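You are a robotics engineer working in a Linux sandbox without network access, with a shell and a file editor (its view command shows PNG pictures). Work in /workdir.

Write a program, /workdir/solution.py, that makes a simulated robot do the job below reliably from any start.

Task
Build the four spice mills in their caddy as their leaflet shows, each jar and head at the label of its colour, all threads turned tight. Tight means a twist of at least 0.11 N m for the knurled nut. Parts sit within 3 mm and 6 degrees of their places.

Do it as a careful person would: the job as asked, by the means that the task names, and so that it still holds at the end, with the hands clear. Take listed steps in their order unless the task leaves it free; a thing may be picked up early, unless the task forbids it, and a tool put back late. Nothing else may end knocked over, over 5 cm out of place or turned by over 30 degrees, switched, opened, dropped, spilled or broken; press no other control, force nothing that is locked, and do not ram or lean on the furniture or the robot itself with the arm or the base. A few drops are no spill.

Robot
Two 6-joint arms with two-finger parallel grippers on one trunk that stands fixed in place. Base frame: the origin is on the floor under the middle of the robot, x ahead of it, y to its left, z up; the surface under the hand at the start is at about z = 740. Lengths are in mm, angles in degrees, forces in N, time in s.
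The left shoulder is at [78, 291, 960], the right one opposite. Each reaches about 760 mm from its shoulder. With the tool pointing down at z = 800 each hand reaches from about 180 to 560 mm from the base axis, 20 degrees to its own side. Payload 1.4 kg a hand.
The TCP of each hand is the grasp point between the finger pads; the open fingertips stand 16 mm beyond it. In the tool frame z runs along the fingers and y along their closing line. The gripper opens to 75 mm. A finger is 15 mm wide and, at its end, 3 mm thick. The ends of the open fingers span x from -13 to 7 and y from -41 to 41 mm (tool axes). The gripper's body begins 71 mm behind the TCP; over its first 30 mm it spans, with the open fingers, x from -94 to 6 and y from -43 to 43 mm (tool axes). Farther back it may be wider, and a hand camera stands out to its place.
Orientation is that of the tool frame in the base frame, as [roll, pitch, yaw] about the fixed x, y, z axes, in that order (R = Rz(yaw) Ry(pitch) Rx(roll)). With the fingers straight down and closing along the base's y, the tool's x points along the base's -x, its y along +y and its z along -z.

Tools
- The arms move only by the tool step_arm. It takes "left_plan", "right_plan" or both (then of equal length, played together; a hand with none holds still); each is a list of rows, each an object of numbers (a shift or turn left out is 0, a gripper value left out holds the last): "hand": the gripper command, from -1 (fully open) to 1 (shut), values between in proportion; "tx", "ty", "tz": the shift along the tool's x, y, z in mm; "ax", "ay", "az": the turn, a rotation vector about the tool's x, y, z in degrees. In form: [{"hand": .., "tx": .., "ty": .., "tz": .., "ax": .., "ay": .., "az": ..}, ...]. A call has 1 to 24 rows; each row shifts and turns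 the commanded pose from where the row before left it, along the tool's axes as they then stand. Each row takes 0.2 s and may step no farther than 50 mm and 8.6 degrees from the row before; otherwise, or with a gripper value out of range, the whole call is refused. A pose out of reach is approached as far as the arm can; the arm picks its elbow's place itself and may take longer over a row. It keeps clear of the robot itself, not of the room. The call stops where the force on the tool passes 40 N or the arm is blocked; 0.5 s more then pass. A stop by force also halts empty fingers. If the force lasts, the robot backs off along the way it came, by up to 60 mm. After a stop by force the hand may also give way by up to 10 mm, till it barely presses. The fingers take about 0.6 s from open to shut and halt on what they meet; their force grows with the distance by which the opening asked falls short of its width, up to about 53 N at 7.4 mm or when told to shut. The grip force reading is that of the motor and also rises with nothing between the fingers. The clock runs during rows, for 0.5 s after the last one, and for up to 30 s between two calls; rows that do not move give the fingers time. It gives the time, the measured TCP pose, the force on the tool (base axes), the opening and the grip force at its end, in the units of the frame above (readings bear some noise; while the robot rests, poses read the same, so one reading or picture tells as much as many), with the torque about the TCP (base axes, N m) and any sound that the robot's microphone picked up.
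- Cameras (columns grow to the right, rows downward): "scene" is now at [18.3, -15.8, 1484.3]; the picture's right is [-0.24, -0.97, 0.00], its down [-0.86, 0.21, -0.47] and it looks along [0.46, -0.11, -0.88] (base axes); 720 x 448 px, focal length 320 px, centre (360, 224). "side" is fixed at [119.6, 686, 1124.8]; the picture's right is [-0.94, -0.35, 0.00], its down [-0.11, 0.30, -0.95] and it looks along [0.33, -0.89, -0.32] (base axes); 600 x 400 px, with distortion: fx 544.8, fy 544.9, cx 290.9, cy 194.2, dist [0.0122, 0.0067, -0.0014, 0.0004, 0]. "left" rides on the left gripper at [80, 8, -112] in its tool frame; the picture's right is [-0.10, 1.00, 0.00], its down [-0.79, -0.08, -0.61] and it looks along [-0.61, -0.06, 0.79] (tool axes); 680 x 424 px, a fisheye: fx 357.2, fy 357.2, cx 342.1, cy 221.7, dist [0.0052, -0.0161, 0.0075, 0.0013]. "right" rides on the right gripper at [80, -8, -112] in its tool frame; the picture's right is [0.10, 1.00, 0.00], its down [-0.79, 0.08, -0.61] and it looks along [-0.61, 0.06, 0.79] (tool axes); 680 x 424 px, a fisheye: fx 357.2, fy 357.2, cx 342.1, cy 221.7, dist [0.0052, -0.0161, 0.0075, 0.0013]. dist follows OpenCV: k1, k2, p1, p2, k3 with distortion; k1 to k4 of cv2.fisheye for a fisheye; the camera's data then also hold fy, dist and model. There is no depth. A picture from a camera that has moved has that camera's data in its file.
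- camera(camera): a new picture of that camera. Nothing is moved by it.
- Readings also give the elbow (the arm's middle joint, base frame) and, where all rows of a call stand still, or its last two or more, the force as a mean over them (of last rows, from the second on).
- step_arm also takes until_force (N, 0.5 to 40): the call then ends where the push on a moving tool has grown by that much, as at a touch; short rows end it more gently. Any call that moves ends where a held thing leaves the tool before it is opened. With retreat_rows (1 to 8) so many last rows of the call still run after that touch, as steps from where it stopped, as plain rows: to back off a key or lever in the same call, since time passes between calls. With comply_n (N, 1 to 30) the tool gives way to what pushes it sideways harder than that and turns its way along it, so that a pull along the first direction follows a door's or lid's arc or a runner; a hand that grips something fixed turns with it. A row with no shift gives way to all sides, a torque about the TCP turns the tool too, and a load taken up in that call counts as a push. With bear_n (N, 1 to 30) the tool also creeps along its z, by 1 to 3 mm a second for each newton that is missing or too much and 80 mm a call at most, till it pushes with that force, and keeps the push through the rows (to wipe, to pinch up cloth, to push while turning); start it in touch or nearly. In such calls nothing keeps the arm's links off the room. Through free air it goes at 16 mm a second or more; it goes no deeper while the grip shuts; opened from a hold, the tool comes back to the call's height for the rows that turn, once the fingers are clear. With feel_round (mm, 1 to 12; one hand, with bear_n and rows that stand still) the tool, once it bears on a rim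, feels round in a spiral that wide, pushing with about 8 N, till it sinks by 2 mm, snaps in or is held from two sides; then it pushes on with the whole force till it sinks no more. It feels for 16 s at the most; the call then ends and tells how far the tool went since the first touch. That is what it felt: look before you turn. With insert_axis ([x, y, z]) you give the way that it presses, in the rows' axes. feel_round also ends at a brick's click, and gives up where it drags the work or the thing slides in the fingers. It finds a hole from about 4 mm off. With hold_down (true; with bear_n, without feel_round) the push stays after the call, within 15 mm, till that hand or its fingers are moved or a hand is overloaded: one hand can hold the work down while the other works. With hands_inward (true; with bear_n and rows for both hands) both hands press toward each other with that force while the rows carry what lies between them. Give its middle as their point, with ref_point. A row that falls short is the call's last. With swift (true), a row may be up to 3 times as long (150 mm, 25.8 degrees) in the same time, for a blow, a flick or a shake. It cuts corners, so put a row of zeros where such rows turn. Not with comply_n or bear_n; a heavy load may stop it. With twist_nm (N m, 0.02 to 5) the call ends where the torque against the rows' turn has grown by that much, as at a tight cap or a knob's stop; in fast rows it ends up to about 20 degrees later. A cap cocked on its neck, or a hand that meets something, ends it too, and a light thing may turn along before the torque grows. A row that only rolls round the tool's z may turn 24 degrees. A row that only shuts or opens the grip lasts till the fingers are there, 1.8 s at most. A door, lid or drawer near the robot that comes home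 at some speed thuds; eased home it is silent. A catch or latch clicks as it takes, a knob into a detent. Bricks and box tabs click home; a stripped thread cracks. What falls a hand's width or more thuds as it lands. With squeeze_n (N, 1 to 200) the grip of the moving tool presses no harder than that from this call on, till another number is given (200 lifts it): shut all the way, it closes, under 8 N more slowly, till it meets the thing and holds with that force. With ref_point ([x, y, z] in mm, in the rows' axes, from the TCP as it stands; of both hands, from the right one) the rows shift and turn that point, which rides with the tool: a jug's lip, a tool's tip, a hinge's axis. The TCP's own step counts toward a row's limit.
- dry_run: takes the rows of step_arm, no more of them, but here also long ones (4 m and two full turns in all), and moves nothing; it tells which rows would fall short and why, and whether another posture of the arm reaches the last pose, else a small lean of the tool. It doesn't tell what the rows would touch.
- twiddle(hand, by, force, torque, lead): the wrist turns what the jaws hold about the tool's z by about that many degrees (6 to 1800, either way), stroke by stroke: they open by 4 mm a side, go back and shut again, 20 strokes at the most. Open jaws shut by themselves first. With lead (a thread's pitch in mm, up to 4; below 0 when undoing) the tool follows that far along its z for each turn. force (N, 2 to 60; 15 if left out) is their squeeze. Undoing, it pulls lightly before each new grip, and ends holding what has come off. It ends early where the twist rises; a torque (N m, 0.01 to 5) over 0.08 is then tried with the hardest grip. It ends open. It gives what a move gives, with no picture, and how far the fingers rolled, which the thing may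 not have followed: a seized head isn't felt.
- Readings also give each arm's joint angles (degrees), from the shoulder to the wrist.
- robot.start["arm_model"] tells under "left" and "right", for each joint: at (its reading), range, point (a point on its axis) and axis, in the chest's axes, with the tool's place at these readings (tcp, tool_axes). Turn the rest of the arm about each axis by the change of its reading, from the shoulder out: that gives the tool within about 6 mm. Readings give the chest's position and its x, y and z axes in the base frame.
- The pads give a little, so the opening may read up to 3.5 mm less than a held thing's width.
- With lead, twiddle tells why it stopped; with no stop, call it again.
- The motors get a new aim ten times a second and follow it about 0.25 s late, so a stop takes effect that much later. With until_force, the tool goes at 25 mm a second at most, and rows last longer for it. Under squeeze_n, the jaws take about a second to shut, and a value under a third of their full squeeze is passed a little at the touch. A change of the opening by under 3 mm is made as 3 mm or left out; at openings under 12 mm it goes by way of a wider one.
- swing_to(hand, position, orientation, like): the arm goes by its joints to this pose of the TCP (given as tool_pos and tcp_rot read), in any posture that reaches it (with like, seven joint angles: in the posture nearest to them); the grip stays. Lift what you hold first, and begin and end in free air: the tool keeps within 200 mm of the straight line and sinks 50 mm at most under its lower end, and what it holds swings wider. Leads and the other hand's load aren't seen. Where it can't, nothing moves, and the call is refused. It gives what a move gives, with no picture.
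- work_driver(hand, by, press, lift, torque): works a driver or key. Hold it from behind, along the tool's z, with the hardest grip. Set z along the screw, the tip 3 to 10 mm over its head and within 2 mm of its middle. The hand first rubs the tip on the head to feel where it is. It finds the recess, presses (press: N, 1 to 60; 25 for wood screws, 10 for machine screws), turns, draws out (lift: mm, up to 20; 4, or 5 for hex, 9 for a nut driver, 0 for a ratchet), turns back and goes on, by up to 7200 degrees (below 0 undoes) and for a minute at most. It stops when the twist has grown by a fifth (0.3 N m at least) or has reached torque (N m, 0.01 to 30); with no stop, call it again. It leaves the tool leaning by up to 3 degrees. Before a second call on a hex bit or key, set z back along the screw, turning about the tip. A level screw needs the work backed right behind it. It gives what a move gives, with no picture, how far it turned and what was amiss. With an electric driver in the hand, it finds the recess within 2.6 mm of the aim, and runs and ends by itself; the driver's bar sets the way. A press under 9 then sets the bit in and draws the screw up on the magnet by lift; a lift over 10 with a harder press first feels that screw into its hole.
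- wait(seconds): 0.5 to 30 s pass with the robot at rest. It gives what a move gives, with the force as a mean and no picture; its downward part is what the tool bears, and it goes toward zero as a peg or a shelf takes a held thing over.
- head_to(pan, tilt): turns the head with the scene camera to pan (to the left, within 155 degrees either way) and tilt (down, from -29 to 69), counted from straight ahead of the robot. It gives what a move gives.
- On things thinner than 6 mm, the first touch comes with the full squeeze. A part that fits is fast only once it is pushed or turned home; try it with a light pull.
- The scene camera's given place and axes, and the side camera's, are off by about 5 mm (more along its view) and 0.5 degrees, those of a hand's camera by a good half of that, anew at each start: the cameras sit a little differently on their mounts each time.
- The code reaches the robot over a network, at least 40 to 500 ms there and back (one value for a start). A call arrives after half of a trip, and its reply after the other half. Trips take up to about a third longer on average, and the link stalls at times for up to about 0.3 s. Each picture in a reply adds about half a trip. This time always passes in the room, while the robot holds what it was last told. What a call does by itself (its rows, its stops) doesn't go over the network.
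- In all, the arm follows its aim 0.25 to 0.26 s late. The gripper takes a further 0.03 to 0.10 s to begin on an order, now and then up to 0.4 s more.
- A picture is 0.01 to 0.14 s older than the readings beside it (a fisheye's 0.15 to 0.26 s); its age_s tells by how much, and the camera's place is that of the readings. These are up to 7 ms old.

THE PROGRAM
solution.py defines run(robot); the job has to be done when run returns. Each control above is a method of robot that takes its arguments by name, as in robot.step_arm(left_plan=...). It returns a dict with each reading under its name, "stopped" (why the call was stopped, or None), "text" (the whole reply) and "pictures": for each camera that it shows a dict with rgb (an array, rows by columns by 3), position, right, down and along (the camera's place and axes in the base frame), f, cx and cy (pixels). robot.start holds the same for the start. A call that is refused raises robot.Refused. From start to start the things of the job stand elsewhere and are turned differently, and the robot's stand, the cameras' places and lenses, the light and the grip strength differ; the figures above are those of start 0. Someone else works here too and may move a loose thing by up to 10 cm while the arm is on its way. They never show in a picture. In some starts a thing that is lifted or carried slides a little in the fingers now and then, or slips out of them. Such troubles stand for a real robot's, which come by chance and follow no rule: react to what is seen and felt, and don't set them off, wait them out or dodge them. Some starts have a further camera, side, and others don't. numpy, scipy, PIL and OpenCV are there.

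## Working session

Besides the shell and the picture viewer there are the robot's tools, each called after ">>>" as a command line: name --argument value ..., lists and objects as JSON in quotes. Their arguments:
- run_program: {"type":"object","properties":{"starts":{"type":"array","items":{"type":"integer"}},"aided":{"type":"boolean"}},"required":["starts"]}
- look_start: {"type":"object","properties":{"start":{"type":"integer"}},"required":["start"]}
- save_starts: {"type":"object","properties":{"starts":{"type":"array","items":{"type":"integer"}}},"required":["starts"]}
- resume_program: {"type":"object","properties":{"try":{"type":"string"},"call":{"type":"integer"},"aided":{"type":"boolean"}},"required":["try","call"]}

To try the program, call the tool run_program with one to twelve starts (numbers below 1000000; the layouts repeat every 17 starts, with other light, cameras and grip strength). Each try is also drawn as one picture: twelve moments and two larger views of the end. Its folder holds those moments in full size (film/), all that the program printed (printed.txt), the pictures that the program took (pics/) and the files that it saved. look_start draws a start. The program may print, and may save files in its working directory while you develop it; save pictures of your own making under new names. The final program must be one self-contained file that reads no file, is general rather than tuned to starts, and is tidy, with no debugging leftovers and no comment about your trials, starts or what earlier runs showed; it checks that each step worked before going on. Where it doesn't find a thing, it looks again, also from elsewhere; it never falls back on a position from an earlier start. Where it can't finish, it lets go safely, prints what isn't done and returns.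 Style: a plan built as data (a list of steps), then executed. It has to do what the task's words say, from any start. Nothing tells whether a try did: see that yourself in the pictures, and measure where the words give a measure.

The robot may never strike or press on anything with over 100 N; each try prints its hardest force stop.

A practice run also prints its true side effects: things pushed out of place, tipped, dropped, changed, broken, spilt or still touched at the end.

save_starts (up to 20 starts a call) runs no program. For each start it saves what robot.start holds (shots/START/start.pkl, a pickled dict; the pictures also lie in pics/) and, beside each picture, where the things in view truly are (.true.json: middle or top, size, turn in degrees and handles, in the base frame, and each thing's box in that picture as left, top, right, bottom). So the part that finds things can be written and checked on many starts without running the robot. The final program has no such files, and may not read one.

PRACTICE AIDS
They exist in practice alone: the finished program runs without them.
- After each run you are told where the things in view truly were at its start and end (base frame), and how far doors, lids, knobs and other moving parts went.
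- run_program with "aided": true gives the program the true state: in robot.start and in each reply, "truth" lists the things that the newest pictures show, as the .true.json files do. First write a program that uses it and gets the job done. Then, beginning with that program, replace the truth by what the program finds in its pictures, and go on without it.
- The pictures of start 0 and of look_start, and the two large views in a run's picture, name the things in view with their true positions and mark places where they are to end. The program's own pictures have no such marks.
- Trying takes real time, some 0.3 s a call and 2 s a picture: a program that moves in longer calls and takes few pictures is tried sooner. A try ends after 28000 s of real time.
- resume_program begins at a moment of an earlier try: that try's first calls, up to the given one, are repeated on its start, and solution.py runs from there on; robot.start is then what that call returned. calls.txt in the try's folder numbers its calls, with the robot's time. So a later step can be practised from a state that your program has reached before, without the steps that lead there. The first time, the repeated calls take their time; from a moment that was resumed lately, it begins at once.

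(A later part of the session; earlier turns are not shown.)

```bash
cd /workdir && cat src/40_shapes.py src/45_find.py
```

```text
# ---------------------------------------------------------------- outlines

def circle(radius, height, count=48):
    angle = (np.arange(count) + 0.5) * 2 * np.pi / count
    outward = np.stack([np.cos(angle), np.sin(angle), 0 * angle], -1)
    return radius * outward + height * UP, outward


def rim(radius, height, facing=0, count=48, slope=0.0):
    """A level circle: all of it, or the part of a wall's foot that faces the eye; the wall is outer (1) or inner (-1)."""
    points, outward = circle(radius, height, count)

    def edge(eye):
        seen = (unit(eye - points) * (facing * outward + slope * UP)).sum(1) > (0.12 if facing else -1)
        return points[seen], np.cross(UP, outward)[seen]
    return edge


def flanks(foot, top, count=8):
    """The two side contours of a cone from foot to top, each given as radius and height."""
    share = (np.arange(count)[:, None] + 0.5) / count
    radius, height = ((1 - share) * foot + share * top).T
    slope = (top[0] - foot[0]) / (top[1] - foot[1])

    def edge(eye):
        cosine = (foot[0] + slope * (eye[2] - foot[1])) / (np.hypot(eye[0], eye[1]) + 1e-9)
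        if abs(cosine) > 0.9:
            return np.zeros((2, 0, 3))
        angle = np.arctan2(eye[1], eye[0]) + np.repeat([1, -1], count) * np.arccos(cosine)
        outward = np.stack([np.cos(angle), np.sin(angle), 0 * angle], -1)
        return np.tile(radius, 2)[:, None] * outward + np.tile(height, 2)[:, None] * UP, unit(slope * outward + UP)
    return edge


def line(start, end, normal=UP, count=8):
    """A straight edge of a face; it shows where the face does."""
    start, end = np.array(start, float), np.array(end, float)
    points = start + (np.arange(count)[:, None] + 0.5) / count * (end - start)

    def edge(eye):
        seen = unit(eye - points) @ normal > 0.15
        return points[seen], np.tile(unit(end - start), (seen.sum(), 1))
    return edge


def shifted(edge, shift):
    def moved(eye):
        points, tangents = edge(eye - shift)
        return points + shift, tangents
    return moved


def outline(edges, eye):
    points, tangents = zip(*(edge(eye) for edge in edges))
    return np.concatenate(points), np.concatenate(tangents)


def edge_field(rgb, blur=0.8, reach=2.5, floor=0.035):
    """Strength and doubled direction of the edges at each pixel, freed of their contrast."""
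    image = cv2.GaussianBlur(np.sqrt(rgb.astype(np.float32) + 4), (0, 0), blur)
    across, down = (cv2.Scharr(image, -1, *order, scale=1 / 32) for order in ((1, 0), (0, 1)))
    level = cv2.GaussianBlur((across ** 2 + down ** 2).sum(2), (0, 0), reach) + 3 * floor ** 2
    return np.dstack([(across ** 2 - down ** 2).sum(2), 2 * (across * down).sum(2)]) / level[..., None]


def sample(image, pixels):
    pixels = pixels.astype(np.float32)
    return cv2.remap(image, pixels[..., 0], pixels[..., 1], cv2.INTER_LINEAR)


class Match:
    """How well a thing's outline lies on the edges of some views, for poses near a given one."""

    def __init__(self, edges, views, place, axes=np.eye(3), hidden=None):
        self.terms, self.count = [], 0
        for view in views:
            points, tangents = outline(edges, (view.place - place) @ axes)
            if not len(points):
                continue
            world = place + points @ axes.T
            pixels = view.project(world)
            along = view.project(world + 0.1 * tangents @ axes.T) - pixels
            seen = view.shows(pixels) & (np.linalg.norm(along, axis=1) > 0.01)
            if hidden is not None:
                seen &= ~hidden(view, world)
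            if seen.sum() > min(0.25 * len(points), 30):
                x, y = unit(along[seen]).T
                self.terms.append((view, points[seen], np.stack([y * y - x * x, -2 * x * y], -1)))
                self.count += seen.sum()

    def each(self, places, axes):
        """Support of each point in each view, for a list of poses."""
        for view, points, direction in self.terms:
            world = places[:, None] + points @ np.swapaxes(axes, -1, -2)
            yield np.maximum((sample(view.edges(), view.project(world)) * direction).sum(-1), -0.3)

    def __call__(self, places, axes):
        return sum((support.sum(1) for support in self.each(places, axes)), np.zeros(len(places))) / max(self.count, 1)


# ---------------------------------------------------------------- the things of the job

TABLE = 740.0
AREA = (200, 800, -620, 380)
FLOOR, RIM = 12.0, 29.0
POCKETS = 78.0 * np.array([1.5, 0.5, -0.5, -1.5])
LABELS = -40.0
QUARTERS = about_z(np.arange(4) * np.pi / 2)
COLOURS = {"blue": (40, 80, 160), "red": (165, 45, 45), "black": (50, 50, 50), "green": (50, 125, 65)}


def rectangle(x, y, half_x, half_y, height):
    corners = [(x + a * half_x, y + b * half_y, height) for a, b in ((1, 1), (-1, 1), (-1, -1), (1, -1))]
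    return [line(corners[k - 1], corners[k], count=5) for k in range(4)]


def pocket_wall(y, axes):
    """The top edges of a pocket's wall, each where it stands out against what lies behind."""
    return [line(axes @ (x, -24, RIM) + (0, y, 0), axes @ (x, 24, RIM) + (0, y, 0), axes @ unit(np.array([side, 0, 0.3])), 6)
            for x, side in ((24.7, 1), (29.5, -1))]


def jar_face(axes):
    edges = [((x, -18, z), (x, 18, z)) for x, z in ((22.5, 1.5), (21.3, 6.8), (22.6, 34.6), (22.6, 52.1))]
    edges += [((22.6, y, 35), (22.6, y, 52)) for y in (-18, 18)] + [((21, y, 8), (21, y, 64)) for y in (-21, 21)]
    return [line(axes @ start, axes @ end, axes[:, 0], 6) for start, end in edges]


COLLAR = [rim(18.8, 91.3), rim(16.3, 91.3), rim(18.8, 79, 1), flanks((18.8, 79), (18.8, 91), 4), flanks((2.7, 96), (2.7, 118))]
GLASS = [edge for axes in QUARTERS for edge in jar_face(axes)]
OUTLINES = {
    "jar": COLLAR + GLASS,
    "ring": [rim(15.3, 17), rim(11.6, 17), rim(15.3, 0.7, 1), flanks((15.3, 1), (15.3, 17), 5)],
    "cone": [rim(7.45, 26, count=24), rim(3.3, 26, count=16), rim(10.1, 0, 1, 32),
             flanks((10.1, 0), (8.4, 15), 5), flanks((7.45, 16), (7.45, 26), 4)],
    "head": [rim(21.8, 30, 1, 40), rim(22.6, 28.9, 1, 40), rim(22.55, 29.5, -1, 64), rim(3, 30, count=16),
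             rim(22.55, 0, 1, 64), flanks((22.6, 0), (22.6, 28))],
    "nut": [rim(7.9, 13.6, count=32), rim(11, 10.25, 1, 32, 1.0), rim(10.7, 0, 1, 32),
            flanks((10.7, 0), (11, 10.25), 3), flanks((11, 10.25), (7.9, 13.6), 2)],
    "caddy": [edge for y in POCKETS for axes in QUARTERS for edge in pocket_wall(y, axes)]
    + [edge for y in POCKETS for edge in rectangle(LABELS, y, 7.8, 30.8, FLOOR)],
}
HOLES = [shifted(rim(1.6, 30, count=8), 16.9 * outward) for outward in about_z(np.arange(12) * 30 * DEG)[:, 0]]
# Solids: middle and half of the length, half width, rounding, bottom, top.
SOLIDS = {
    "jar": [(0, 21, 21, 1.5, 0, 77), (0, 0, 0, 18.8, 77, 91.3), (0, 0, 0, 2.7, 91, 119.5)],
    "ring": [(0, 0, 0, 15.2, 0, 17)],
    "cone": [(0, 0, 0, 9.8, 0, 5), (0, 0, 0, 8.3, 5, 15), (0, 0, 0, 7.3, 15, 26)],
    "head": [(0, 0, 0, 22.6, 0, 30)],
    "nut": [(0, 0, 0, 11, 0, 10.5), (0, 0, 0, 8.5, 10, 14)],
    "caddy": [(0, 29.5, 146.5, 0, 0, RIM), (-8, 43, 156, 0, 0, FLOOR)],
    "leaflet": [(77, 80, 215, 0, -100, 310)],
    "bench": [(0, 150, 500, 0, -300, 0)],
    "wall": [(150, 150, 700, 0, -100, 900)],
}
TOPS = {"jar": (91.3, [18.8, 16.3]), "head": (30, [22.5]), "ring": (17, [15.2, 11.2]), "cone": (26, [7.3, 3.2]), "nut": (12.5, [7.6, 11])}


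class Thing:
    """A thing of a kind, with the place of its foot's middle, its axes and the things that it stands on."""

    colour, supports, seen = None, (), 0

    def __init__(self, kind, place, axes=np.eye(3), score=0.0):
        self.kind, self.place, self.axes, self.score = kind, np.array(place, float), axes, score

    def __str__(self):
        return f"{self.colour} {self.kind}" if self.colour else self.kind

    @property
    def lying(self):
        return self.axes[2, 2] < 0.7

    @property
    def yaw(self):
        x, y, _ = self.axes[:, 2 if self.lying else 0]
        return np.arctan2(y, x)

    def distance(self, points):
        local = (points - self.place).reshape(-1, 3).astype(np.float32)
        x, y, z = self.axes.T.astype(np.float32) @ local.T
        nearest = np.inf
        for middle, half_x, half_y, rounding, bottom, top in SOLIDS[self.kind]:
            a, b = np.abs(x - middle) - half_x, np.abs(y) - half_y
            aside = np.sqrt(np.maximum(a, 0) ** 2 + np.maximum(b, 0) ** 2) + np.minimum(np.maximum(a, b), 0) - rounding
            nearest = np.minimum(nearest, np.maximum(aside, np.maximum(bottom - z, z - top)))
        return nearest.reshape(np.shape(points)[:-1])

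    def hull(self):
        """Points on its surface."""
        outward = circle(1, 0, 12)[1]
        return np.concatenate([outward * (rounding + 1.3 * half) + height * UP
                               for _, half, _, rounding, bottom, top in SOLIDS[self.kind] for height in (bottom, top)])

    def balls(self):
        return np.pad(self.place + self.hull() @ self.axes.T, ((0, 0), (0, 1)))


def laid(kind, middle, heading, slope=0.0):
    """A thing that lies on the table at a place, with its top toward a heading and raised by a slope."""
    _, half, _, rounding, _, length = SOLIDS[kind][0]
    axes = about_z(heading) @ turn([0, np.pi / 2 - slope, 0])
    foot = middle - axes[:, 2] * TOPS[kind][0] / 2
    foot[2] = TABLE + (half + rounding) * np.cos(slope) + length * max(-np.sin(slope), 0)
    return Thing(kind, foot, axes)


def covered_by(things):
    """A test of which points these things hide from a view."""
    def hidden(view, points):
        probes = points + np.geomspace(1.5, 220, 26)[:, None, None] * unit(view.place - points)
        probes = np.where(np.linalg.norm(probes - points, axis=-1, keepdims=True) < np.linalg.norm(view.place - points, axis=-1, keepdims=True), probes, view.place)
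        return np.any([(thing.distance(probes) < -1.0).any(0) for thing in things] + [np.zeros(len(points), bool)], 0)
    return hidden


def nearby(views, place, reach=430):
    return [view for view in views if np.linalg.norm(view.place - place) < reach]


def refine(thing, views, sideways=3.0, upward=0.0, edges=None, hidden=None):
    """Move and turn a standing thing to where its outline fits several views best."""
    edges = edges or OUTLINES[thing.kind]
    turning = {"jar": 3.0, "caddy": 1.0}.get(thing.kind, 0.0) * DEG * (edges is not COLLAR)
    for reach, rise, step in ((sideways, upward, 1.0), (0.75, min(upward, 0.75), 0.25)):
        match = Match(edges, views, thing.place, thing.axes, hidden)
        places = thing.place + lattice(span(reach, step), span(reach, step), span(rise, step))
        thing.place = places[match(places, thing.axes).argmax()]
        axes = about_z(span(1, 0.1) * turning) @ thing.axes
        scores = match(np.tile(thing.place, (len(axes), 1)), axes)
        thing.axes, thing.score = axes[scores.argmax()], scores.max()
    thing.seen = len(match.terms)
    return thing


def climb(merit, mean, spread, floor):
    """The change of a pose, near a first guess, that has the greatest merit; by ever closer random trials."""
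    chance, spread = np.random.default_rng(0), np.diag(spread ** 2)
    for _ in range(14):
        changes = mean + chance.standard_normal((240, 6)) @ np.linalg.cholesky(spread + np.diag(floor ** 2)).T
        best = changes[np.argsort(-merit(changes))[:30]]
        mean, spread = best.mean(0), 0.3 * spread + 0.7 * (best - mean).T @ (best - mean) / len(best)
    return mean


def fit(thing, view, doubts, reach=4.0, hidden=None, frame=np.eye(3)):
    """The thing at that pose, near its present one, which fits a close view best.

    `doubts` tell how well its place (mm) and its turn (degrees) along the axes of `frame` are known.
    """
    edges = OUTLINES[thing.kind]
    doubts = np.array(doubts) * [1, 1, 1, DEG, DEG, DEG] + 1e-9
    middle, own = SOLIDS[thing.kind][0][5] / 2 * UP, thing.axes
    sight = (view.place - thing.place - own @ middle) @ frame
    sight, pixel = unit(sight), np.linalg.norm(sight) / view.focal[0]
    firmness = sight / doubts[:3] ** 2

    def poses(changes):
        axes = turn(changes[:, 3:] @ frame.T) @ own
        return thing.place + changes[:, :3] @ frame.T + (own - axes) @ middle, axes

    def merit(match, changes):
        return 8 * match(*poses(changes)) - 2 * np.log1p((changes / doubts) ** 2 / 4).sum(1)

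    def match_at(change):
        place, axes = poses(change[None])
        return Match(edges, [view], place[0], axes[0], hidden)

    def shifts(aside, along=0.0):
        steps = lattice(span(aside, 1.2 * pixel), span(aside, 1.2 * pixel), span(along, 5 * pixel))
        across = steps[:, :2] @ np.linalg.svd(sight[None])[2][1:]
        return np.pad(across + np.outer(steps[:, 2] - across @ firmness / (sight @ firmness), sight), ((0, 0), (0, 3)))

    changes = shifts(reach, min(2.5 / np.sqrt(sight @ firmness), 8))
    mean = changes[merit(match_at(np.zeros(6)), changes).argmax()]
    if thing.kind == "head" and not thing.lying:
        edges, changes, trials = edges + HOLES, mean + shifts(1.2), []
        for own in thing.axes @ about_z(np.arange(0, 30, 1.5) * DEG):
            merits = merit(match_at(mean), changes)
            trials.append((merits.max(), own, changes[merits.argmax()]))
        _, own, mean = max(trials, key=lambda trial: trial[0])
    match = match_at(mean)
    mean = climb(lambda changes: merit(match, changes), mean, np.minimum(doubts, [0.8] * 3 + [4 * DEG] * 3), 0.01 * doubts)
    place, axes = poses(mean[None])
    found = Thing(thing.kind, place[0], axes[0], match(place, axes)[0])
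    found.seen = len(match.terms)
    return found


def fit_slid(held, view):
    """A held thing that may have slid or swung between the fingers, at the pose that fits the hand's view best."""
    trials = []
    for swing in span(32, 4) * DEG:
        rot = turn(swing * view.tool[:, 1])
        place, axes = view.tcp + rot @ (held.place - view.tcp), rot @ held.axes
        places = place + lattice(span(10, 0.7), [0], span(14, 0.7)) @ view.tool.T
        scores = Match(OUTLINES[held.kind], [view], place, axes)(places, axes)
        trials.append(Thing(held.kind, places[scores.argmax()], axes, scores.max()))
    return fit(max(trials, key=lambda trial: trial.score), view, (1.5, 0.4, 1.5, 0.4, 3, 0), 1.0, frame=view.tool)


def jar_axes(jar, views):
    turns = about_z(np.arange(-45, 45, 2.0) * DEG)
    return turns[np.argmax([Match(GLASS, views, jar.place, axes)(jar.place[None], axes)[0] for axes in turns])]


def level_cells(area, cell, height):
    return np.dstack(np.meshgrid(np.arange(*area[:2], cell), np.arange(*area[2:], cell), [height], indexing="ij"))


def level_field(views, height, area, cell):
    """The edges of all views, laid on one level and averaged."""
    cells, total, count = level_cells(area, cell, height), 0, 0
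    for view in views:
        pixels = view.project(cells)
        near = np.linalg.norm(cells - view.place, axis=-1) < 450
        seen = cv2.erode((view.shows(pixels) & near).astype(np.uint8), np.ones((5, 5)))
        total, count = total + edge_field(sample(view.rgb, pixels), 0.8, 3.0, 0.05) * seen[..., None], count + seen
    return cells, total / (count[..., None] + 2.0).astype(np.float32)


def correlate(field, points, tangents, cell):
    """Support, at each cell, of level edges about that cell."""
    half = int(np.abs(points[:, :2]).max() / cell) + 4
    kernel = np.zeros((2 * half + 1, 2 * half + 1, 2), np.float32)
    y, x = tangents[:, :2].T
    np.add.at(kernel, tuple((points[:, :2] / cell + half).round().astype(int).T), np.stack([y * y - x * x, -2 * x * y], -1))
    kernel = cv2.GaussianBlur(kernel, (0, 0), 0.7) / len(points)
    return sum(cv2.filter2D(field[..., k], -1, kernel[..., k], borderType=cv2.BORDER_CONSTANT) for k in (0, 1))


def candidates(kind, views, area, known, screens=(), count=10, upward=0.0, cell=1.25):
    """The likeliest standing things of a kind, the best first; known things and other screens may hide them."""
    height, radii = TOPS[kind]
    cells, field = level_field(views, TABLE + height, area, cell)
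    support = correlate(field, *outline([rim(radius, 0, count=120) for radius in radii], UP), cell)
    peaks = np.argwhere(support == ndimage.maximum_filter(support, 15))
    found = []
    for row, column in peaks[np.argsort(-support[tuple(peaks.T)])]:
        thing = Thing(kind, cells[row, column] - height * UP)
        if len(found) == count or any(other.distance(thing.place + 5 * UP) < 0.6 * max(radii) for other in [*known, *found]):
            continue
        near = nearby(views, thing.place)
        hidden = covered_by([other for other in [*known, *screens] if 0 < other.distance(thing.place + 5 * UP) < 220])
        if kind == "jar":
            thing.axes = jar_axes(refine(thing, near, 3, upward, COLLAR), near)
        found.append(refine(thing, near, 3, upward, hidden=hidden))
    return sorted(found, key=lambda thing: -thing.score)


def find_lying(kind, views, place, known):
    """The thing of a kind, lying on its side near a place, that fits some views best."""
    def best_near(thing, views, spread):
        match = Match(edges, views, thing.place, thing.axes, covered_by([*known, thing]))
        middle = TOPS[kind][0] / 2 * UP

        def poses(changes):
            axes = thing.axes @ turn(changes[:, 3:] * [1, 1, kind == "jar"])
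            return thing.place + changes[:, :3] + (thing.axes - axes) @ middle, axes
        place, axes = poses(climb(lambda changes: match(*poses(changes)), np.zeros(6), spread, 0.02 * spread)[None])
        found = Thing(kind, place[0], axes[0], match(place, axes)[0])
        found.seen = len(match.terms)
        return found

    edges, known = OUTLINES[kind] + GLASS * (kind == "jar"), [thing for thing in known if thing.distance(place) < 200]
    soft, trials = [view.softened() for view in views], []
    shifts = lattice(span(0.4 * TOPS[kind][0] + 6, 2.5), span(0.4 * TOPS[kind][0] + 6, 2.5), [0])
    for heading, slope in lattice(np.arange(0, 360, 10), [-10, 0, 10, 20] if kind == "jar" else [-6 * (kind == "cone")]) * DEG:
        thing = laid(kind, place, heading, slope)
        scores = Match(edges, soft, thing.place, thing.axes, covered_by([*known, thing]))(thing.place + shifts, thing.axes)
        trials.append(Thing(kind, thing.place + shifts[scores.argmax()], thing.axes, scores.max()))
    spread = np.array([2, 2, 2, 4 * DEG, 4 * DEG, 6 * DEG])
    trials = sorted(trials, key=lambda thing: -thing.score)[:8]
    DEV['trials'] = trials  #DEV
    trials = [best_near(best_near(thing, soft, spread), views, 0.4 * spread) for thing in trials]
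    DEV['fine'] = trials  #DEV
    return max(trials, key=lambda thing: thing.score)


def find_caddy(views, upward=8.0, cell=1.5):
    found = []
    for height in span(upward, 4):
        cells, field = level_field(views, TABLE + height + RIM, AREA, cell)
        points, tangents = outline(OUTLINES["caddy"], 1000 * UP)
        rims = points[:, 2] > 20
        for axes in about_z(span(45, 1.5) * DEG):
            support = correlate(field, points[rims] @ axes.T, tangents[rims] @ axes.T, cell)
            found.append(Thing("caddy", cells.reshape(-1, 3)[support.argmax()] - RIM * UP, axes, support.max()))
    caddy = max(found, key=lambda thing: thing.score)
    return refine(caddy, nearby(views, caddy.place), 7, 4 if upward else 0)


def colour_at(points, views, hidden):
    """The usual colour at some points, over the views that show them."""
    colours = [np.zeros((0, 3))]
    for view in views:
        pixels = view.project(points)
        colours.append(sample(view.rgb, pixels[None])[0][view.shows(pixels) & ~hidden(view, points)])
    return np.median(np.concatenate(colours), 0)


def name_colours(seen):
    """Share out the four colours' names among four colours seen."""
    def hue(rgb):
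        logs = np.log(np.array(rgb, float) + 8)
        return logs - logs.mean(-1, keepdims=True)
    unlike = np.linalg.norm(hue(seen)[:, None] - 0.7 * hue(list(COLOURS.values())), axis=-1)
    return [list(COLOURS)[k] for k in linear_sum_assignment(unlike ** 2)[1]]
```

```bash
cd /workdir && cat src/50_room.py src/55_plan.py
```

```text
# ---------------------------------------------------------------- keeping clear

def hand_balls(width):
    """Centres (tool frame) and radii of balls that stand for the hand, its wrist and its camera."""
    slices = [(16.5, -11, 3), (4, -17, 7), (-12, -28, 11), (-30, -42, 18), (-50, -64, 26), (-62, -90, 27)]
    balls = [(x, side * (width / 2 + y), z, 0) for z, back, thickness in slices
             for x in np.linspace(back, 6, 3) for y in (0, thickness) for side in (1, -1)]
    balls += [(x, y, -68, 2) for x in np.linspace(-92, 4, 5) for y in np.linspace(-40, 40, 5)]
    balls += [(-44, 0, -110, 42), (-44, 0, -166, 48), (15, 0, -122, 12), (45, 0, -122, 12), (84, 0, -118, 24)]
    return np.array(balls, float)


class Room:
    """What stands on and round the table, and the grips that have failed there in the present step."""

    CELL = 5.0
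    # Seen from the caddy: the work area, and the place and heading of what bounds it behind, left and right.
    BAY = (-240, 205, -430, 470)
    WALLS = [(213, -70, 0), (760, 500, 90), (680, -640, -90)]

    def __init__(self):
        self.things = [Thing("bench", (15, 0, 872))]
        self.area, self.free, self.failed = AREA, None, []

    def furnish(self, caddy, points):
        """Take in the caddy, its leaflet and the bay round them."""
        walls = [Thing("wall", caddy.place + caddy.axes @ [x, y, 0], caddy.axes @ about_z(yaw * DEG)) for x, y, yaw in self.WALLS]
        self.things += [caddy, *find_leaflet(points, caddy), *walls]
        self.area = np.repeat(caddy.place[:2], 2) + self.BAY

    def without(self, *things):
        return [thing for thing in self.things if thing not in things]

    def parts(self, kind):
        return [thing for thing in self.things if thing.kind == kind]

    def bare(self, views, things):
        """Which cells of the table look bare or lie by a known thing, and how many of the views show each."""
        cells = level_cells(self.area, self.CELL, TABLE)
        solid = [thing for thing in things if thing.kind in ("caddy", *TOPS)]
        apart = np.min([thing.distance(cells + 5 * UP) for thing in solid], 0)
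        votes, count, hidden = 0, np.zeros(apart.shape), covered_by(solid)
        for view in views:
            pixels = view.project(cells)
            seen = view.shows(pixels)
            seen[seen] = ~hidden(view, cells[seen])
            logs = np.log(sample(cv2.blur(view.rgb, (3, 3)), pixels) + 8.0)
            tint, bare = logs[..., 2] - logs[..., 0], seen & (apart > 8) & (apart < 20)
            if bare.sum() > 30:
                usual = np.median(tint[bare])
                votes, count = votes + (seen & (np.abs(tint - usual) < max(0.5 * abs(usual), 0.08))), count + seen
        known = np.min([thing.distance(cells + 5 * UP) for thing in things], 0) < 12
        return (votes > 0.35 * count) | known, count

    def map_table(self, views):
        """Note how far each spot of the table lies from anything that is not bare table or a known thing."""
        self.free = ndimage.distance_transform_edt(self.bare(views, self.things)[0]) * self.CELL

    def strays(self, views, known):
        """The places where something unknown now covers table that was bare."""
        bare, count = self.bare(views, known)
        labels, total = ndimage.label(~bare & (count > 1) & (self.free > self.CELL), np.ones((3, 3)))
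        patches = [level_cells(self.area, self.CELL, TABLE)[labels == k + 1] for k in range(total)]
        return [patch.mean(0) for patch in patches if len(patch) > 3]

    def bare_round(self, points):
        cells = (points[..., :2] - self.area[::2]) / self.CELL
        return ndimage.map_coordinates(self.free, np.moveaxis(cells, -1, 0), order=1, mode="nearest")

    def gap(self, tcp, rot, balls, things=None):
        """The least room (mm) that balls in the tool's frame have, at each of several poses; exact up to 30 mm."""
        points = tcp[..., None, :] + balls[:, :3] @ np.swapaxes(rot, -1, -2)
        x, y, z = np.moveaxis(points, -1, 0).astype(np.float32, order="C")
        room, reach = z - TABLE + 4, (balls[:, 3] + 30).astype(np.float32)
        extent = (np.linalg.norm(balls[:, :3], axis=1) + reach).max()
        for thing in self.things if things is None else things:
            if thing.kind in TOPS and not thing.lying:
                (a, b, c), size = thing.place.tolist(), reach + 30
                near = (np.abs(x - a) < size) & (np.abs(y - b) < size) & (z < c + SOLIDS[thing.kind][-1][5] + reach)
            else:
                near = thing.distance(tcp) < extent
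            if near.any():
                room[near] = np.minimum(room[near], thing.distance(points[near]))
        return (room - balls[:, 3]).min(-1)

    def hand_gap(self, arm, tcp, rot, balls, things=None):
        """The least room that an arm's knuckle and the balls of its hand have, and its camera from its own shoulder."""
        knuckle = self.gap(arm.chain.knuckle(tcp, rot), rot, np.array([[0, 0, 0, 36.0]]), things)
        shoulder = np.linalg.norm(tcp + rot @ arm.mount[0] - arm.chain.shoulder(), axis=-1) - 85
        return np.min([knuckle, shoulder, self.gap(tcp, rot, balls, things)], 0)

    def crowding(self, tcp, rot, balls):
        """How far (mm) low parts of the hand come into the unknown things on the table."""
        points = tcp[..., None, :] + balls[:, :3] @ np.swapaxes(rot, -1, -2)
        depth = np.minimum(TABLE + 30 - points[..., 2], 8 - self.bare_round(points)) + balls[:, 3]
        return np.clip(depth.max(-1), 0, 10)


def find_leaflet(points, caddy):
    """The leaning plane of features behind the caddy."""
    local = (points - caddy.place) @ caddy.axes
    local = local[(np.abs(local - [170, 0, 180]) < [140, 280, 130]).all(1)]
    terms, weights = np.c_[np.ones(len(local)), local[:, 1:]], np.ones(len(local))
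    if len(local) < 100:
        return []
    for scale in (30, 10, 5, 3, 2, 2):
        plane = np.linalg.lstsq(terms * weights[:, None], local[:, 0] * weights, rcond=None)[0]
        weights = 1 / (1 + ((local[:, 0] - terms @ plane) / scale) ** 2)
    middles = span(100, 1)
    middle = middles[(np.clip(206 - np.abs(local[:, 1] - middles[:, None]), 0, 8) @ weights).argmax()]
    normal = unit(np.r_[1, -plane[1:]])
    level = unit(np.cross(UP, normal))
    foot = caddy.place + caddy.axes @ [plane[0] + plane[1] * middle, middle, 0]
    return [Thing("leaflet", foot, caddy.axes @ np.array([normal, level, np.cross(normal, level)]).T)]


# ---------------------------------------------------------------- choosing grips

PAD = np.array([-1.0, 0.0, 11.0])
# The height of the fingertips over a thing's foot, its width there, the opening, the squeeze and its mass (kg).
Hold = namedtuple("Hold", "height width opening squeeze mass")
GRIPS = {"jar": Hold(49, 44.7, 68, 30, 0.2), "ring": Hold(8, 29.4, 46, 15, 0.01), "cone": Hold(17.5, 14.3, 32, 25, 0.01),
         "head": Hold(10, 44.7, 62, 18, 0.03), "nut": Hold(2.5, 21.2, 38, 30, 0.01)}
HOPELESS = 100.0
LEANS = np.arange(-15, 56, 5) * DEG
TIPPED = np.r_[np.arange(-110, -29, 10), np.arange(30, 111, 10)] * DEG
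HEADINGS = span(135, 7.5) * DEG
RISES = np.array([0, 15, 30, 45, 65, 85, 105, 125, 150.0])


def grip_pose(thing, rot):
    """Where the TCP stands when the tool, with these axes, holds a thing with its fingertips off the table."""
    hold, axis = GRIPS[thing.kind], thing.axes[:, 2]
    tips = rot @ (np.array([[4.5, 0, 16], [-10, 0, 16]]) - PAD).T
    along, lift = hold.height - (axis @ tips).min(-1), np.maximum(2.5 - hold.width / 2 - (UP @ tips).min(-1), 0)
    return thing.place + along[..., None] * axis + lift[..., None] * (UP - axis) - rot @ PAD


def lane(tcp, rot, rise):
    """The way out of a working pose: straight up at first, then also back along the tool."""
    rise = np.asarray(rise)[..., None]
    return tcp + np.minimum(rise, 45) * UP + np.maximum(rise - 45, 0) * unit(UP - rot[..., 2])


def posture_cost(arm, q):
    low, high = arm.chain.limits.T + arm.offsets
    tight = np.minimum(np.minimum(q - low, high - q).min(-1), (q[..., 2] - arm.offsets[2] - STRAIGHT - 12 * DEG) / 2) / DEG
    return np.maximum(12 - tight, 0) / 8 + ((q[..., 4] / DEG - 90) / 45) ** 2 + (q[..., 5] / DEG / 90) ** 2


class Grip:
    """A way for an arm to hold a thing: the lean from its axis, the tool's axes, the lane's length, the room to turn."""

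    def __init__(self, arm, lean, rot, opening, rise, arc, cost):
        self.arm, self.lean, self.rot, self.opening = arm, lean, rot, opening
        self.rise, self.arc, self.cost = rise, arc, cost

    def pose(self, thing, rise=0.0):
        return lane(grip_pose(thing, self.rot), self.rot, rise), self.rot


def free_arcs(room, arm, nut, rot, others):
    """For each lean and heading, how far the tool can turn clockwise about a nut."""
    free = True
    for rise in (-4, 14):
        tcp = grip_pose(nut, rot) + rise * UP
        free &= arm.serves(tcp, rot) & (room.hand_gap(arm, tcp, rot, hand_balls(GRIPS["nut"].opening), others) > 6)
    free = free.reshape(-1, len(HEADINGS))
    arcs = np.zeros(free.shape)
    for k in range(1, len(HEADINGS)):
        arcs[:, k] = (arcs[:, k - 1] + HEADINGS[k] - HEADINGS[k - 1]) * (free[:, k] & free[:, k - 1])
    return np.minimum(arcs, 180 * DEG).ravel()


def grips_at(room, arm, thing, beside, leans, opening):
    """The usable grips on a thing, among the things beside it; its supports may be touched."""
    if thing.lying:
        headings, slants = np.pi * (leans < 0), leans - np.sign(leans) * np.pi / 2
        rot = thing.axes @ attitude(headings, leans)
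    else:
        leans, headings = lattice(leans, thing.yaw + span(180, 90) * DEG if thing.kind == "jar" else HEADINGS).T
        rot, slants = attitude(headings, leans), leans
    others = [other for other in beside if other not in thing.supports]
    screwed = thing.kind == "nut" and bool(thing.supports)
    arcs = free_arcs(room, arm, thing, rot, others) if screwed else np.full(len(rot), np.pi)
    tcp = lane(grip_pose(thing, rot)[:, None], rot[:, None], RISES)
    reached = arm.serves(tcp, np.broadcast_to(rot[:, None], tcp.shape + (3,)))
    kept = reached[:, :4].all(1) & (arcs > 50 * DEG)
    if not kept.any():
        return []
    leans, arcs, rot, tcp, reached = leans[kept], arcs[kept], rot[kept][:, None], tcp[kept], reached[kept]
    sideways = np.abs(wrap(headings[kept] - thing.yaw)) > 45 * DEG
    balls = hand_balls(opening)
    carried = thing.place + tcp - tcp[:, :1], thing.axes, np.pad(thing.hull(), ((0, 0), (0, 1)))
    gap = room.hand_gap(arm, tcp, rot, balls, others)
    gap[:, 1:] = np.minimum(gap, room.gap(*carried, others))[:, 1:]
    spare = np.minimum(room.hand_gap(arm, tcp, rot, balls, [*beside, thing]), room.gap(*carried, beside))
    least = np.minimum.accumulate(gap, 1)
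    usable = np.cumprod(reached, 1) * (least > -4) * (spare > 8) * (RISES >= 45)
    cramped = np.maximum(20 - spare, 0) / 4 + np.maximum(10 - least, 0) / 3 + np.maximum(3 - least, 0)
    end = np.where(usable, cramped, np.inf).argmin(1)
    cost = (posture_cost(arm, arm.chain.solve(tcp[:, 0], rot[:, 0])) + (1 + screwed) * ((slants[kept] / DEG - 10) / 25) ** 2
            + cramped[np.arange(len(end)), end] + room.crowding(tcp[:, 0], rot[:, 0], balls) / 3 + (np.pi - arcs) / (35 * DEG)
            + 5 * (sideways & (thing.kind == "jar") & bool(thing.supports)) + (GRIPS[thing.kind].opening - opening) / 6)
    for failed in room.failed:
        cost += 2 * (failed.arm is arm) * (np.linalg.norm(turn_of(rot[:, 0] @ failed.rot.T), axis=1) < 25 * DEG)
    return [Grip(arm, leans[k], rot[k, 0], opening, RISES[end[k]], arcs[k], cost[k]) for k in np.flatnonzero(usable.any(1))]


def grips_on(room, arms, thing, beside, leans=LEANS):
    """The best grip on a thing for each arm and lean; where room is short, also with the fingers less wide."""
    best = {}
    for opening in (GRIPS[thing.kind].opening, GRIPS[thing.kind].width + 11):
        if least_cost(best) > 6:
            for grip in [grip for arm in arms.values() for grip in grips_at(room, arm, thing, beside, leans, opening)]:
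                key = grip.arm.side, grip.lean
                best[key] = min(grip, best.get(key, grip), key=lambda grip: grip.cost)
    return best


def least_cost(grips):
    return min((grip.cost for grip in grips.values()), default=HOPELESS)


def best_pair(takes, gives):
    """The cost and the two grips of the cheapest pair that has arm and lean in common."""
    pairs = [(takes[key].cost + gives[key].cost, takes[key], gives[key]) for key in takes if key in gives]
    return min(pairs, key=lambda pair: pair[0], default=(HOPELESS, None, None))


def free_spots(room, beside, radius, count=14):
    """Bare spots of the table, spread out, those near both arms first."""
    cells = level_cells(room.area, 10.0, TABLE).reshape(-1, 3)
    space = np.min([other.distance(cells + 5 * UP) for other in beside] + [room.bare_round(cells)], 0) - radius
    merit = np.hypot(cells[:, 0] - 330, cells[:, 1] + 50) - 4 * np.minimum(space, 40)
    spots = []
    for k in np.argsort(merit):
        if space[k] > 15 and len(spots) < count and all(np.linalg.norm(cells[k] - spot) > 55 for spot in spots):
            spots.append(cells[k])
    return spots


def stops_for(room, arms, thing, beside, leans=LEANS):
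    """The thing as it would stand on each bare spot, with the grips on it there."""
    for spot in free_spots(room, beside, np.linalg.norm(thing.hull()[:, :2], axis=1).max()):
        for yaw in span(30, 30) * DEG if thing.kind == "jar" else [0.0]:
            stop = Thing(thing.kind, spot, about_z(yaw))
            yield stop, grips_on(room, arms, stop, beside, leans)


def plan_righting(room, arms, thing):
    """The next leg of a lying thing: to a spot where it stands, or else to one where it lies better for that."""
    beside = room.without(thing)
    takes = grips_on(room, arms, thing, beside, TIPPED)
    legs = [(*best_pair(takes, there), stop) for stop, there in stops_for(room, arms, thing, beside, TIPPED[np.abs(TIPPED) < 1.3])]
    for spot in free_spots(room, beside, max(TOPS[thing.kind][0] / 2, 23)):
        for stop in [laid(thing.kind, spot, heading) for heading in np.arange(90, 271, 30) * DEG]:
            there = grips_on(room, arms, stop, beside, TIPPED)
            cost, take, put = best_pair(takes, there)
            legs.append((cost + 12 + least_cost({key: there[key] for key in there if abs(key[1]) < 1}), take, put, stop))
    _, take, put, stop = min(legs, key=lambda leg: leg[0], default=[None] * 4)
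    if take is None:
        raise Trouble(f"no arm can pick up the fallen {thing}")
    return take, put, stop


def plan_carry(room, arms, thing, goal):
    """The next leg on a thing's way to its goal: a grip to take it, a grip to give it and where it then stands.

    Where no one grip serves both ends well, the leg ends on a bare spot of the table.
    """
    beside = room.without(thing)
    takes, gives = grips_on(room, arms, thing, beside), grips_on(room, arms, goal, beside)
    legs = [(*best_pair(takes, gives), goal)]
    if legs[0][0] > least_cost(takes) + least_cost(gives) + 4:
        for stop, there in stops_for(room, arms, thing, beside):
            (first, take, put), (second, retake, _) = best_pair(takes, there), best_pair(there, gives)
            if take and retake:
                legs.append((3 + first + second - 0.5 * (put.cost + retake.cost), take, put, stop))
    _, take, give, end = min(legs, key=lambda leg: leg[0])
    if take is None:
        raise Trouble(f"no arm can {'bring' if takes else 'take'} the {thing}")
    return take, give, end
```

```bash
cd /workdir && cat src/60_job.py
```

```text
# ---------------------------------------------------------------- moving about and looking

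# Poses for the first look round: TCP, heading, lean and sway.
SURVEY = {
    "right": [(290, -460, 950, -10, -6, 0), (400, -470, 920, 25, 25, 6), (430, -350, 900, -30, 38, -5), (330, -330, 900, 45, 0, 5),
              (400, -260, 900, -55, 5, 0), (260, -200, 970, -15, -10, -8), (430, -180, 920, 5, 22, 8), (380, -120, 910, 70, 10, -6),
              (400, -60, 930, -40, 8, 0), (440, -20, 950, 15, 38, -6), (290, -30, 940, 45, -2, 8), (370, 70, 940, 10, 20, 0)],
    "left": [(280, 260, 970, -20, -8, 0), (420, 280, 940, -45, 15, 6), (450, 220, 950, 5, 38, -6), (370, 170, 930, 40, 5, 6),
             (260, 130, 960, -10, -6, -8), (430, 110, 930, -10, 20, 0), (380, 60, 930, -85, 8, -6), (450, 20, 940, -30, 40, 8),
             (370, 10, 930, 15, 14, 0), (290, -30, 940, -55, 4, 6), (380, -110, 925, -20, 30, -6)]}
SURE = {"jar": 0.55, "head": 0.78, "ring": 0.78, "cone": 0.62, "nut": 0.66, "caddy": 0.8}
OVERHEAD = 134.0


class Hands:
    """Both arms in their room; one works while the other waits aside."""

    def __init__(self, robot):
        self.arms = {side: Arm(robot, side) for side in ("left", "right")}
        self.room = Room()
        self.busy = None
        self.load = None

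    def bulk(self, width):
        return hand_balls(width) if self.load is None else np.r_[hand_balls(width), self.load.balls()]

    def travel(self, arm, tcp, rot, width=None):
        """Go to a pose in free air, drawing up over all that stands on the table."""
        if self.busy is not arm:
            self.park()
            arm.anchor()
        self.busy = arm
        ends, balls = (arm.links(), arm.joints_for(tcp, rot)), np.r_[self.bulk(arm.width), hand_balls(width or arm.width)]

        def drawn_up(q, share):
            high = q.copy()
            high[1:4] = 3 * DEG, 95 * DEG, min(q[1:4].sum() - 98 * DEG, arm.ranges()[1][3] - 6 * DEG)
            return q + share * (high - q)

        def poses(start, end):
            path = np.linspace(start, end, int(np.abs(end - start).max() / DEG / 2) + 2)
            return map(np.array, zip(*map(arm.chain.pose, path)))

        def gaps(start, end):
            return self.room.hand_gap(arm, *poses(start, end), balls)

        shares = (0, 0.1, 0.2, 0.35, 0.5, 0.75, 1)
        leads = [{share: gaps(q, drawn_up(q, share)) for share in shares} for q in ends]
        ways = []
        for pair in sorted(itertools.product(shares, shares), key=sum):
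            vias = [drawn_up(q, share) for q, share in zip(ends, pair)]
            if self.room.gap(*poses(*vias), balls, []).min() < OVERHEAD and sum(pair) < 2:
                continue
            gap = np.r_[leads[0][pair[0]], gaps(*vias), leads[1][pair[1]][::-1]]
            steps = np.arange(len(gap))
            wanted = np.minimum(24, np.minimum(gap[0] + 1.5 * steps, gap[-1] + 1.5 * steps[::-1]) - 4)
            ways.append(((gap - wanted).min(), vias))
            DEV.setdefault('gaps', {})[ways[-1][0]] = gap  #DEV
            if ways[-1][0] > 0:
                break
        spare, vias = max(ways, key=lambda way: way[0])
        g = DEV.pop('gaps')[spare]; spare < 0 and note('TIGHT WAY', round(spare, 1), 'least', round(g.min(), 1), 'at', g.argmin(), 'of', len(g))  #DEV
        if spare < -14:
            raise Trouble(f"the {arm.side} arm has no free way")
        goals = [via for via, end in zip(vias, ends) if np.abs(via - end).max() > DEG]
        arm.sweep(*goals, ends[1], hand=None if width is None else 1 - width / 37.5)

    def park(self):
        if self.busy is not None:
            self.travel(self.busy, *self.busy.aside)
            self.busy = None

    def look_at(self, place, unlike=(), distance=230, arms=None):
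        """A new view of a place, from a clear line of sight and another side than some earlier views."""
        heading, lean, away = lattice(span(120, 15) * DEG, np.arange(-10, 51, 10) * DEG, distance + np.array([0, 50, 100, 160])).T
        rot = attitude(heading, lean)
        sight = rot @ [-np.sin(17 * DEG), 0, np.cos(17 * DEG)]
        eye = place - away[:, None] * sight
        tcp = eye - rot @ [80, 0, -112]
        probes = place - np.arange(20, 200, 12.0)[:, None, None] * sight
        blocking = [thing for thing in self.room.things if thing.distance(place) > 12 or thing.kind not in TOPS]
        cost = away / 100 + ((np.arccos(-sight[:, 2]) / DEG - 35) / 25) ** 2
        cost += np.clip(12 - np.min([thing.distance(probes).min(0) for thing in blocking], 0), 0, 20) / 5
        for view in unlike:
            cost += np.maximum(40 - np.arccos(np.clip(sight @ unit(place - view.place), -1, 1)) / DEG, 0) / 12
        choices = []
        for arm in arms or self.arms.values():
            q = arm.chain.solve(tcp, rot)
            free = arm.reaches(q) & (self.room.hand_gap(arm, tcp, rot, hand_balls(75)) > 28)
            total = np.where(free, cost + 0.5 * posture_cost(arm, q) + 1.0 * (arm is not self.busy), np.inf)
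            choices.append((total.min(), arm, total.argmin()))
        total, arm, k = min(choices, key=lambda choice: choice[0])
        if total == np.inf:
            return []
        self.travel(arm, tcp[k], rot[k], 75)
        return [arm.look()]

    def move_frame(self, rot, shift, views):
        """Turn and shift the frame in which the arms, some views and the things are told."""
        for arm in self.arms.values():
            arm.chain.tilt, arm.chain.shift = rot @ arm.chain.tilt, rot @ arm.chain.shift + shift
        for view in views:
            view.tcp, view.tool = rot @ view.tcp + shift, rot @ view.tool
            view.place, view.axes = rot @ view.place + shift, rot @ view.axes
        for thing in self.room.things[1:]:
            thing.place = rot @ thing.place + shift

    def look_round(self):
        views = []
        for arm in self.arms.values():
            arm.hold_still()
            arm.sweep(arm.chain.solve(*arm.aside))
        for side, poses in SURVEY.items():
            arm = self.arms[side]
            for *tcp, heading, lean, sway in poses:
                arm.sweep(arm.chain.solve(np.array(tcp, float), attitude(heading * DEG, lean * DEG) @ turn([sway * DEG, 0, 0])))
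                views.append(arm.look())
            arm.sweep(arm.chain.solve(*arm.aside))
        return views

    def take_stock(self, views, upward=0.0):
        """List the parts that the views show for sure; gives the doubtful ones that might make up the full count."""
        jars = self.room.parts("jar")
        self.room.things = [thing for thing in self.room.things if thing.kind not in TOPS]
        doubtful = []
        for kind in TOPS:
            found = candidates(kind, views, self.room.area, self.room.things, jars if kind == "jar" else (), upward=upward)
            sure = [thing for thing in found if thing.score > SURE[kind] and thing.seen > 1][:4]
            note(kind, [(t.place.round().tolist(), round(t.score, 2), t.seen) for t in found[:6]])  #DEV
            self.room.things += sure
            doubtful += [thing for thing in found if thing not in sure][:2 * (4 - len(sure))]
        return doubtful

    def guesses(self, thing, views):
        """Where a part may be, by some views and by closer ones that are added to them: standing, or else fallen over."""
        known = self.room.without(thing)
        for found in candidates(thing.kind, views, self.room.area, known, count=6)[:3]:
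            views += self.look_at(found.place, nearby(views, found.place, 300))
            yield refine(found, nearby(views, found.place), hidden=covered_by(known))
        if self.room.free is not None:
            for place in sorted(self.room.strays(views, known), key=lambda place: np.linalg.norm(place - thing.place))[:3]:
                for _ in range(3):
                    views += self.look_at(place + 15 * UP, nearby(views, place, 280), 200)
                yield find_lying(thing.kind, nearby(views, place, 330), place, known)

    def search(self, thing):
        """Look for a loose part round its last place, then all over the table; gives the new views."""
        views, (front, back, right, left) = [], self.room.area
        near = lattice(thing.place[0] + np.array([-40, 40]), thing.place[1] + np.array([-50, 50]), [TABLE])
        for places in (near, lattice(np.linspace(front + 70, back - 90, 3), np.linspace(right + 60, left - 60, 6), [TABLE])):
            for place in places:
                views += self.look_at(place, nearby(views, place, 300), 280)
            for found in self.guesses(thing, views):
                note('candidate', found, found.place, found.axes[:, 2], round(found.score, 2), found.seen)  #DEV
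                snap(f'candidate {found.kind} {found.score:.2f}', views[-1], found)  #DEV
                if found.score > max(SURE[thing.kind], 0.75 * found.lying) and found.seen > 1:
                    thing.place, thing.axes = found.place, found.axes
                    self.room.things = [*self.room.without(thing), thing]
                    return views
        raise Trouble(f"the {thing} cannot be found")

    def survey(self):
        """Calibrate the arms, level their frame on the table and find everything."""
        self.park()
        self.room, views = Room(), self.look_round()
        points = calibrate(self.arms, views)
        self.caddy = find_caddy(views)
        if self.caddy.score < SURE["caddy"]:
            raise Trouble("the caddy was not found")
        self.room.furnish(self.caddy, points)
        self.move_frame(np.eye(3), (TABLE - self.caddy.place[2]) * UP, views)
        self.take_stock(views, upward=4)
        marks = np.array([thing.place for thing in self.room.things if thing.kind in ("caddy", "ring", "cone", "head")])
        middle = marks.mean(0)
        slope = np.linalg.lstsq(np.r_[marks[:, :2] - middle[:2], 100 * np.eye(2)], np.r_[marks[:, 2] - middle[2], 0, 0], rcond=None)[0]
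        rot = turn([-slope[1], slope[0], 0])
        self.move_frame(rot, np.r_[middle[:2], TABLE] - rot @ middle, views)
        note('level', slope / DEG, middle, [round(t.place[2] - TABLE, 1) for t in self.room.things[1:]])  #DEV
        corners = [(-120, 330), (0, 330), (120, 290), (65, 100), (65, -100), (120, -290), (0, -330), (-120, -330)]
        for x, y in corners * 2:
            place = self.caddy.place + self.caddy.axes @ [x, y, 10]
            good = [view for view in nearby(views, place, 330) if view.shows(view.project(place[None]))[0]
                    and not covered_by(self.room.things)(view, place[None])[0]]
            if len(good) < 3:
                views += self.look_at(place, good, 260)
        for _ in range(3):
            doubtful = self.take_stock(views)
            if not doubtful:
                break
            for thing in doubtful:
                views += self.look_at(thing.place, nearby(views, thing.place, 300))
        for kind in TOPS:
            while len(self.room.parts(kind)) < len(COLOURS):
                views += self.search(Thing(kind, self.caddy.place))
        refine(self.caddy, nearby(views, self.caddy.place), 1, 1, hidden=covered_by(self.room.without(self.caddy)))
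        self.room.map_table(views)
        self.name_things(views)

    def name_things(self, views):
        patch = lattice(span(1, 0.5), span(1, 0.5))
        spots = {"head": circle(10, 30, 12)[0],
                 "jar": np.concatenate([np.c_[np.full(25, 22.5), patch * [15, 7] + [0, 40.5]] @ axes for axes in QUARTERS])}
        for kind, points in spots.items():
            things = self.room.parts(kind)
            hidden = covered_by(self.room.things)
            seen = [colour_at(thing.place + points @ thing.axes.T, nearby(views, thing.place), hidden) for thing in things]
            for thing, colour in zip(things, name_colours(seen)):
                thing.colour = colour
            note(kind, seen, [t.colour for t in things])  #DEV
        labels = [self.caddy.place + np.c_[patch * [6, 28] + [LABELS, y], np.full(25, FLOOR)] @ self.caddy.axes.T for y in POCKETS]
        seen = [colour_at(points, nearby(views, self.caddy.place), covered_by(self.room.things)) for points in labels]
        self.pockets = dict(zip(name_colours(seen), POCKETS))
        note('pockets', seen, self.pockets)  #DEV
```

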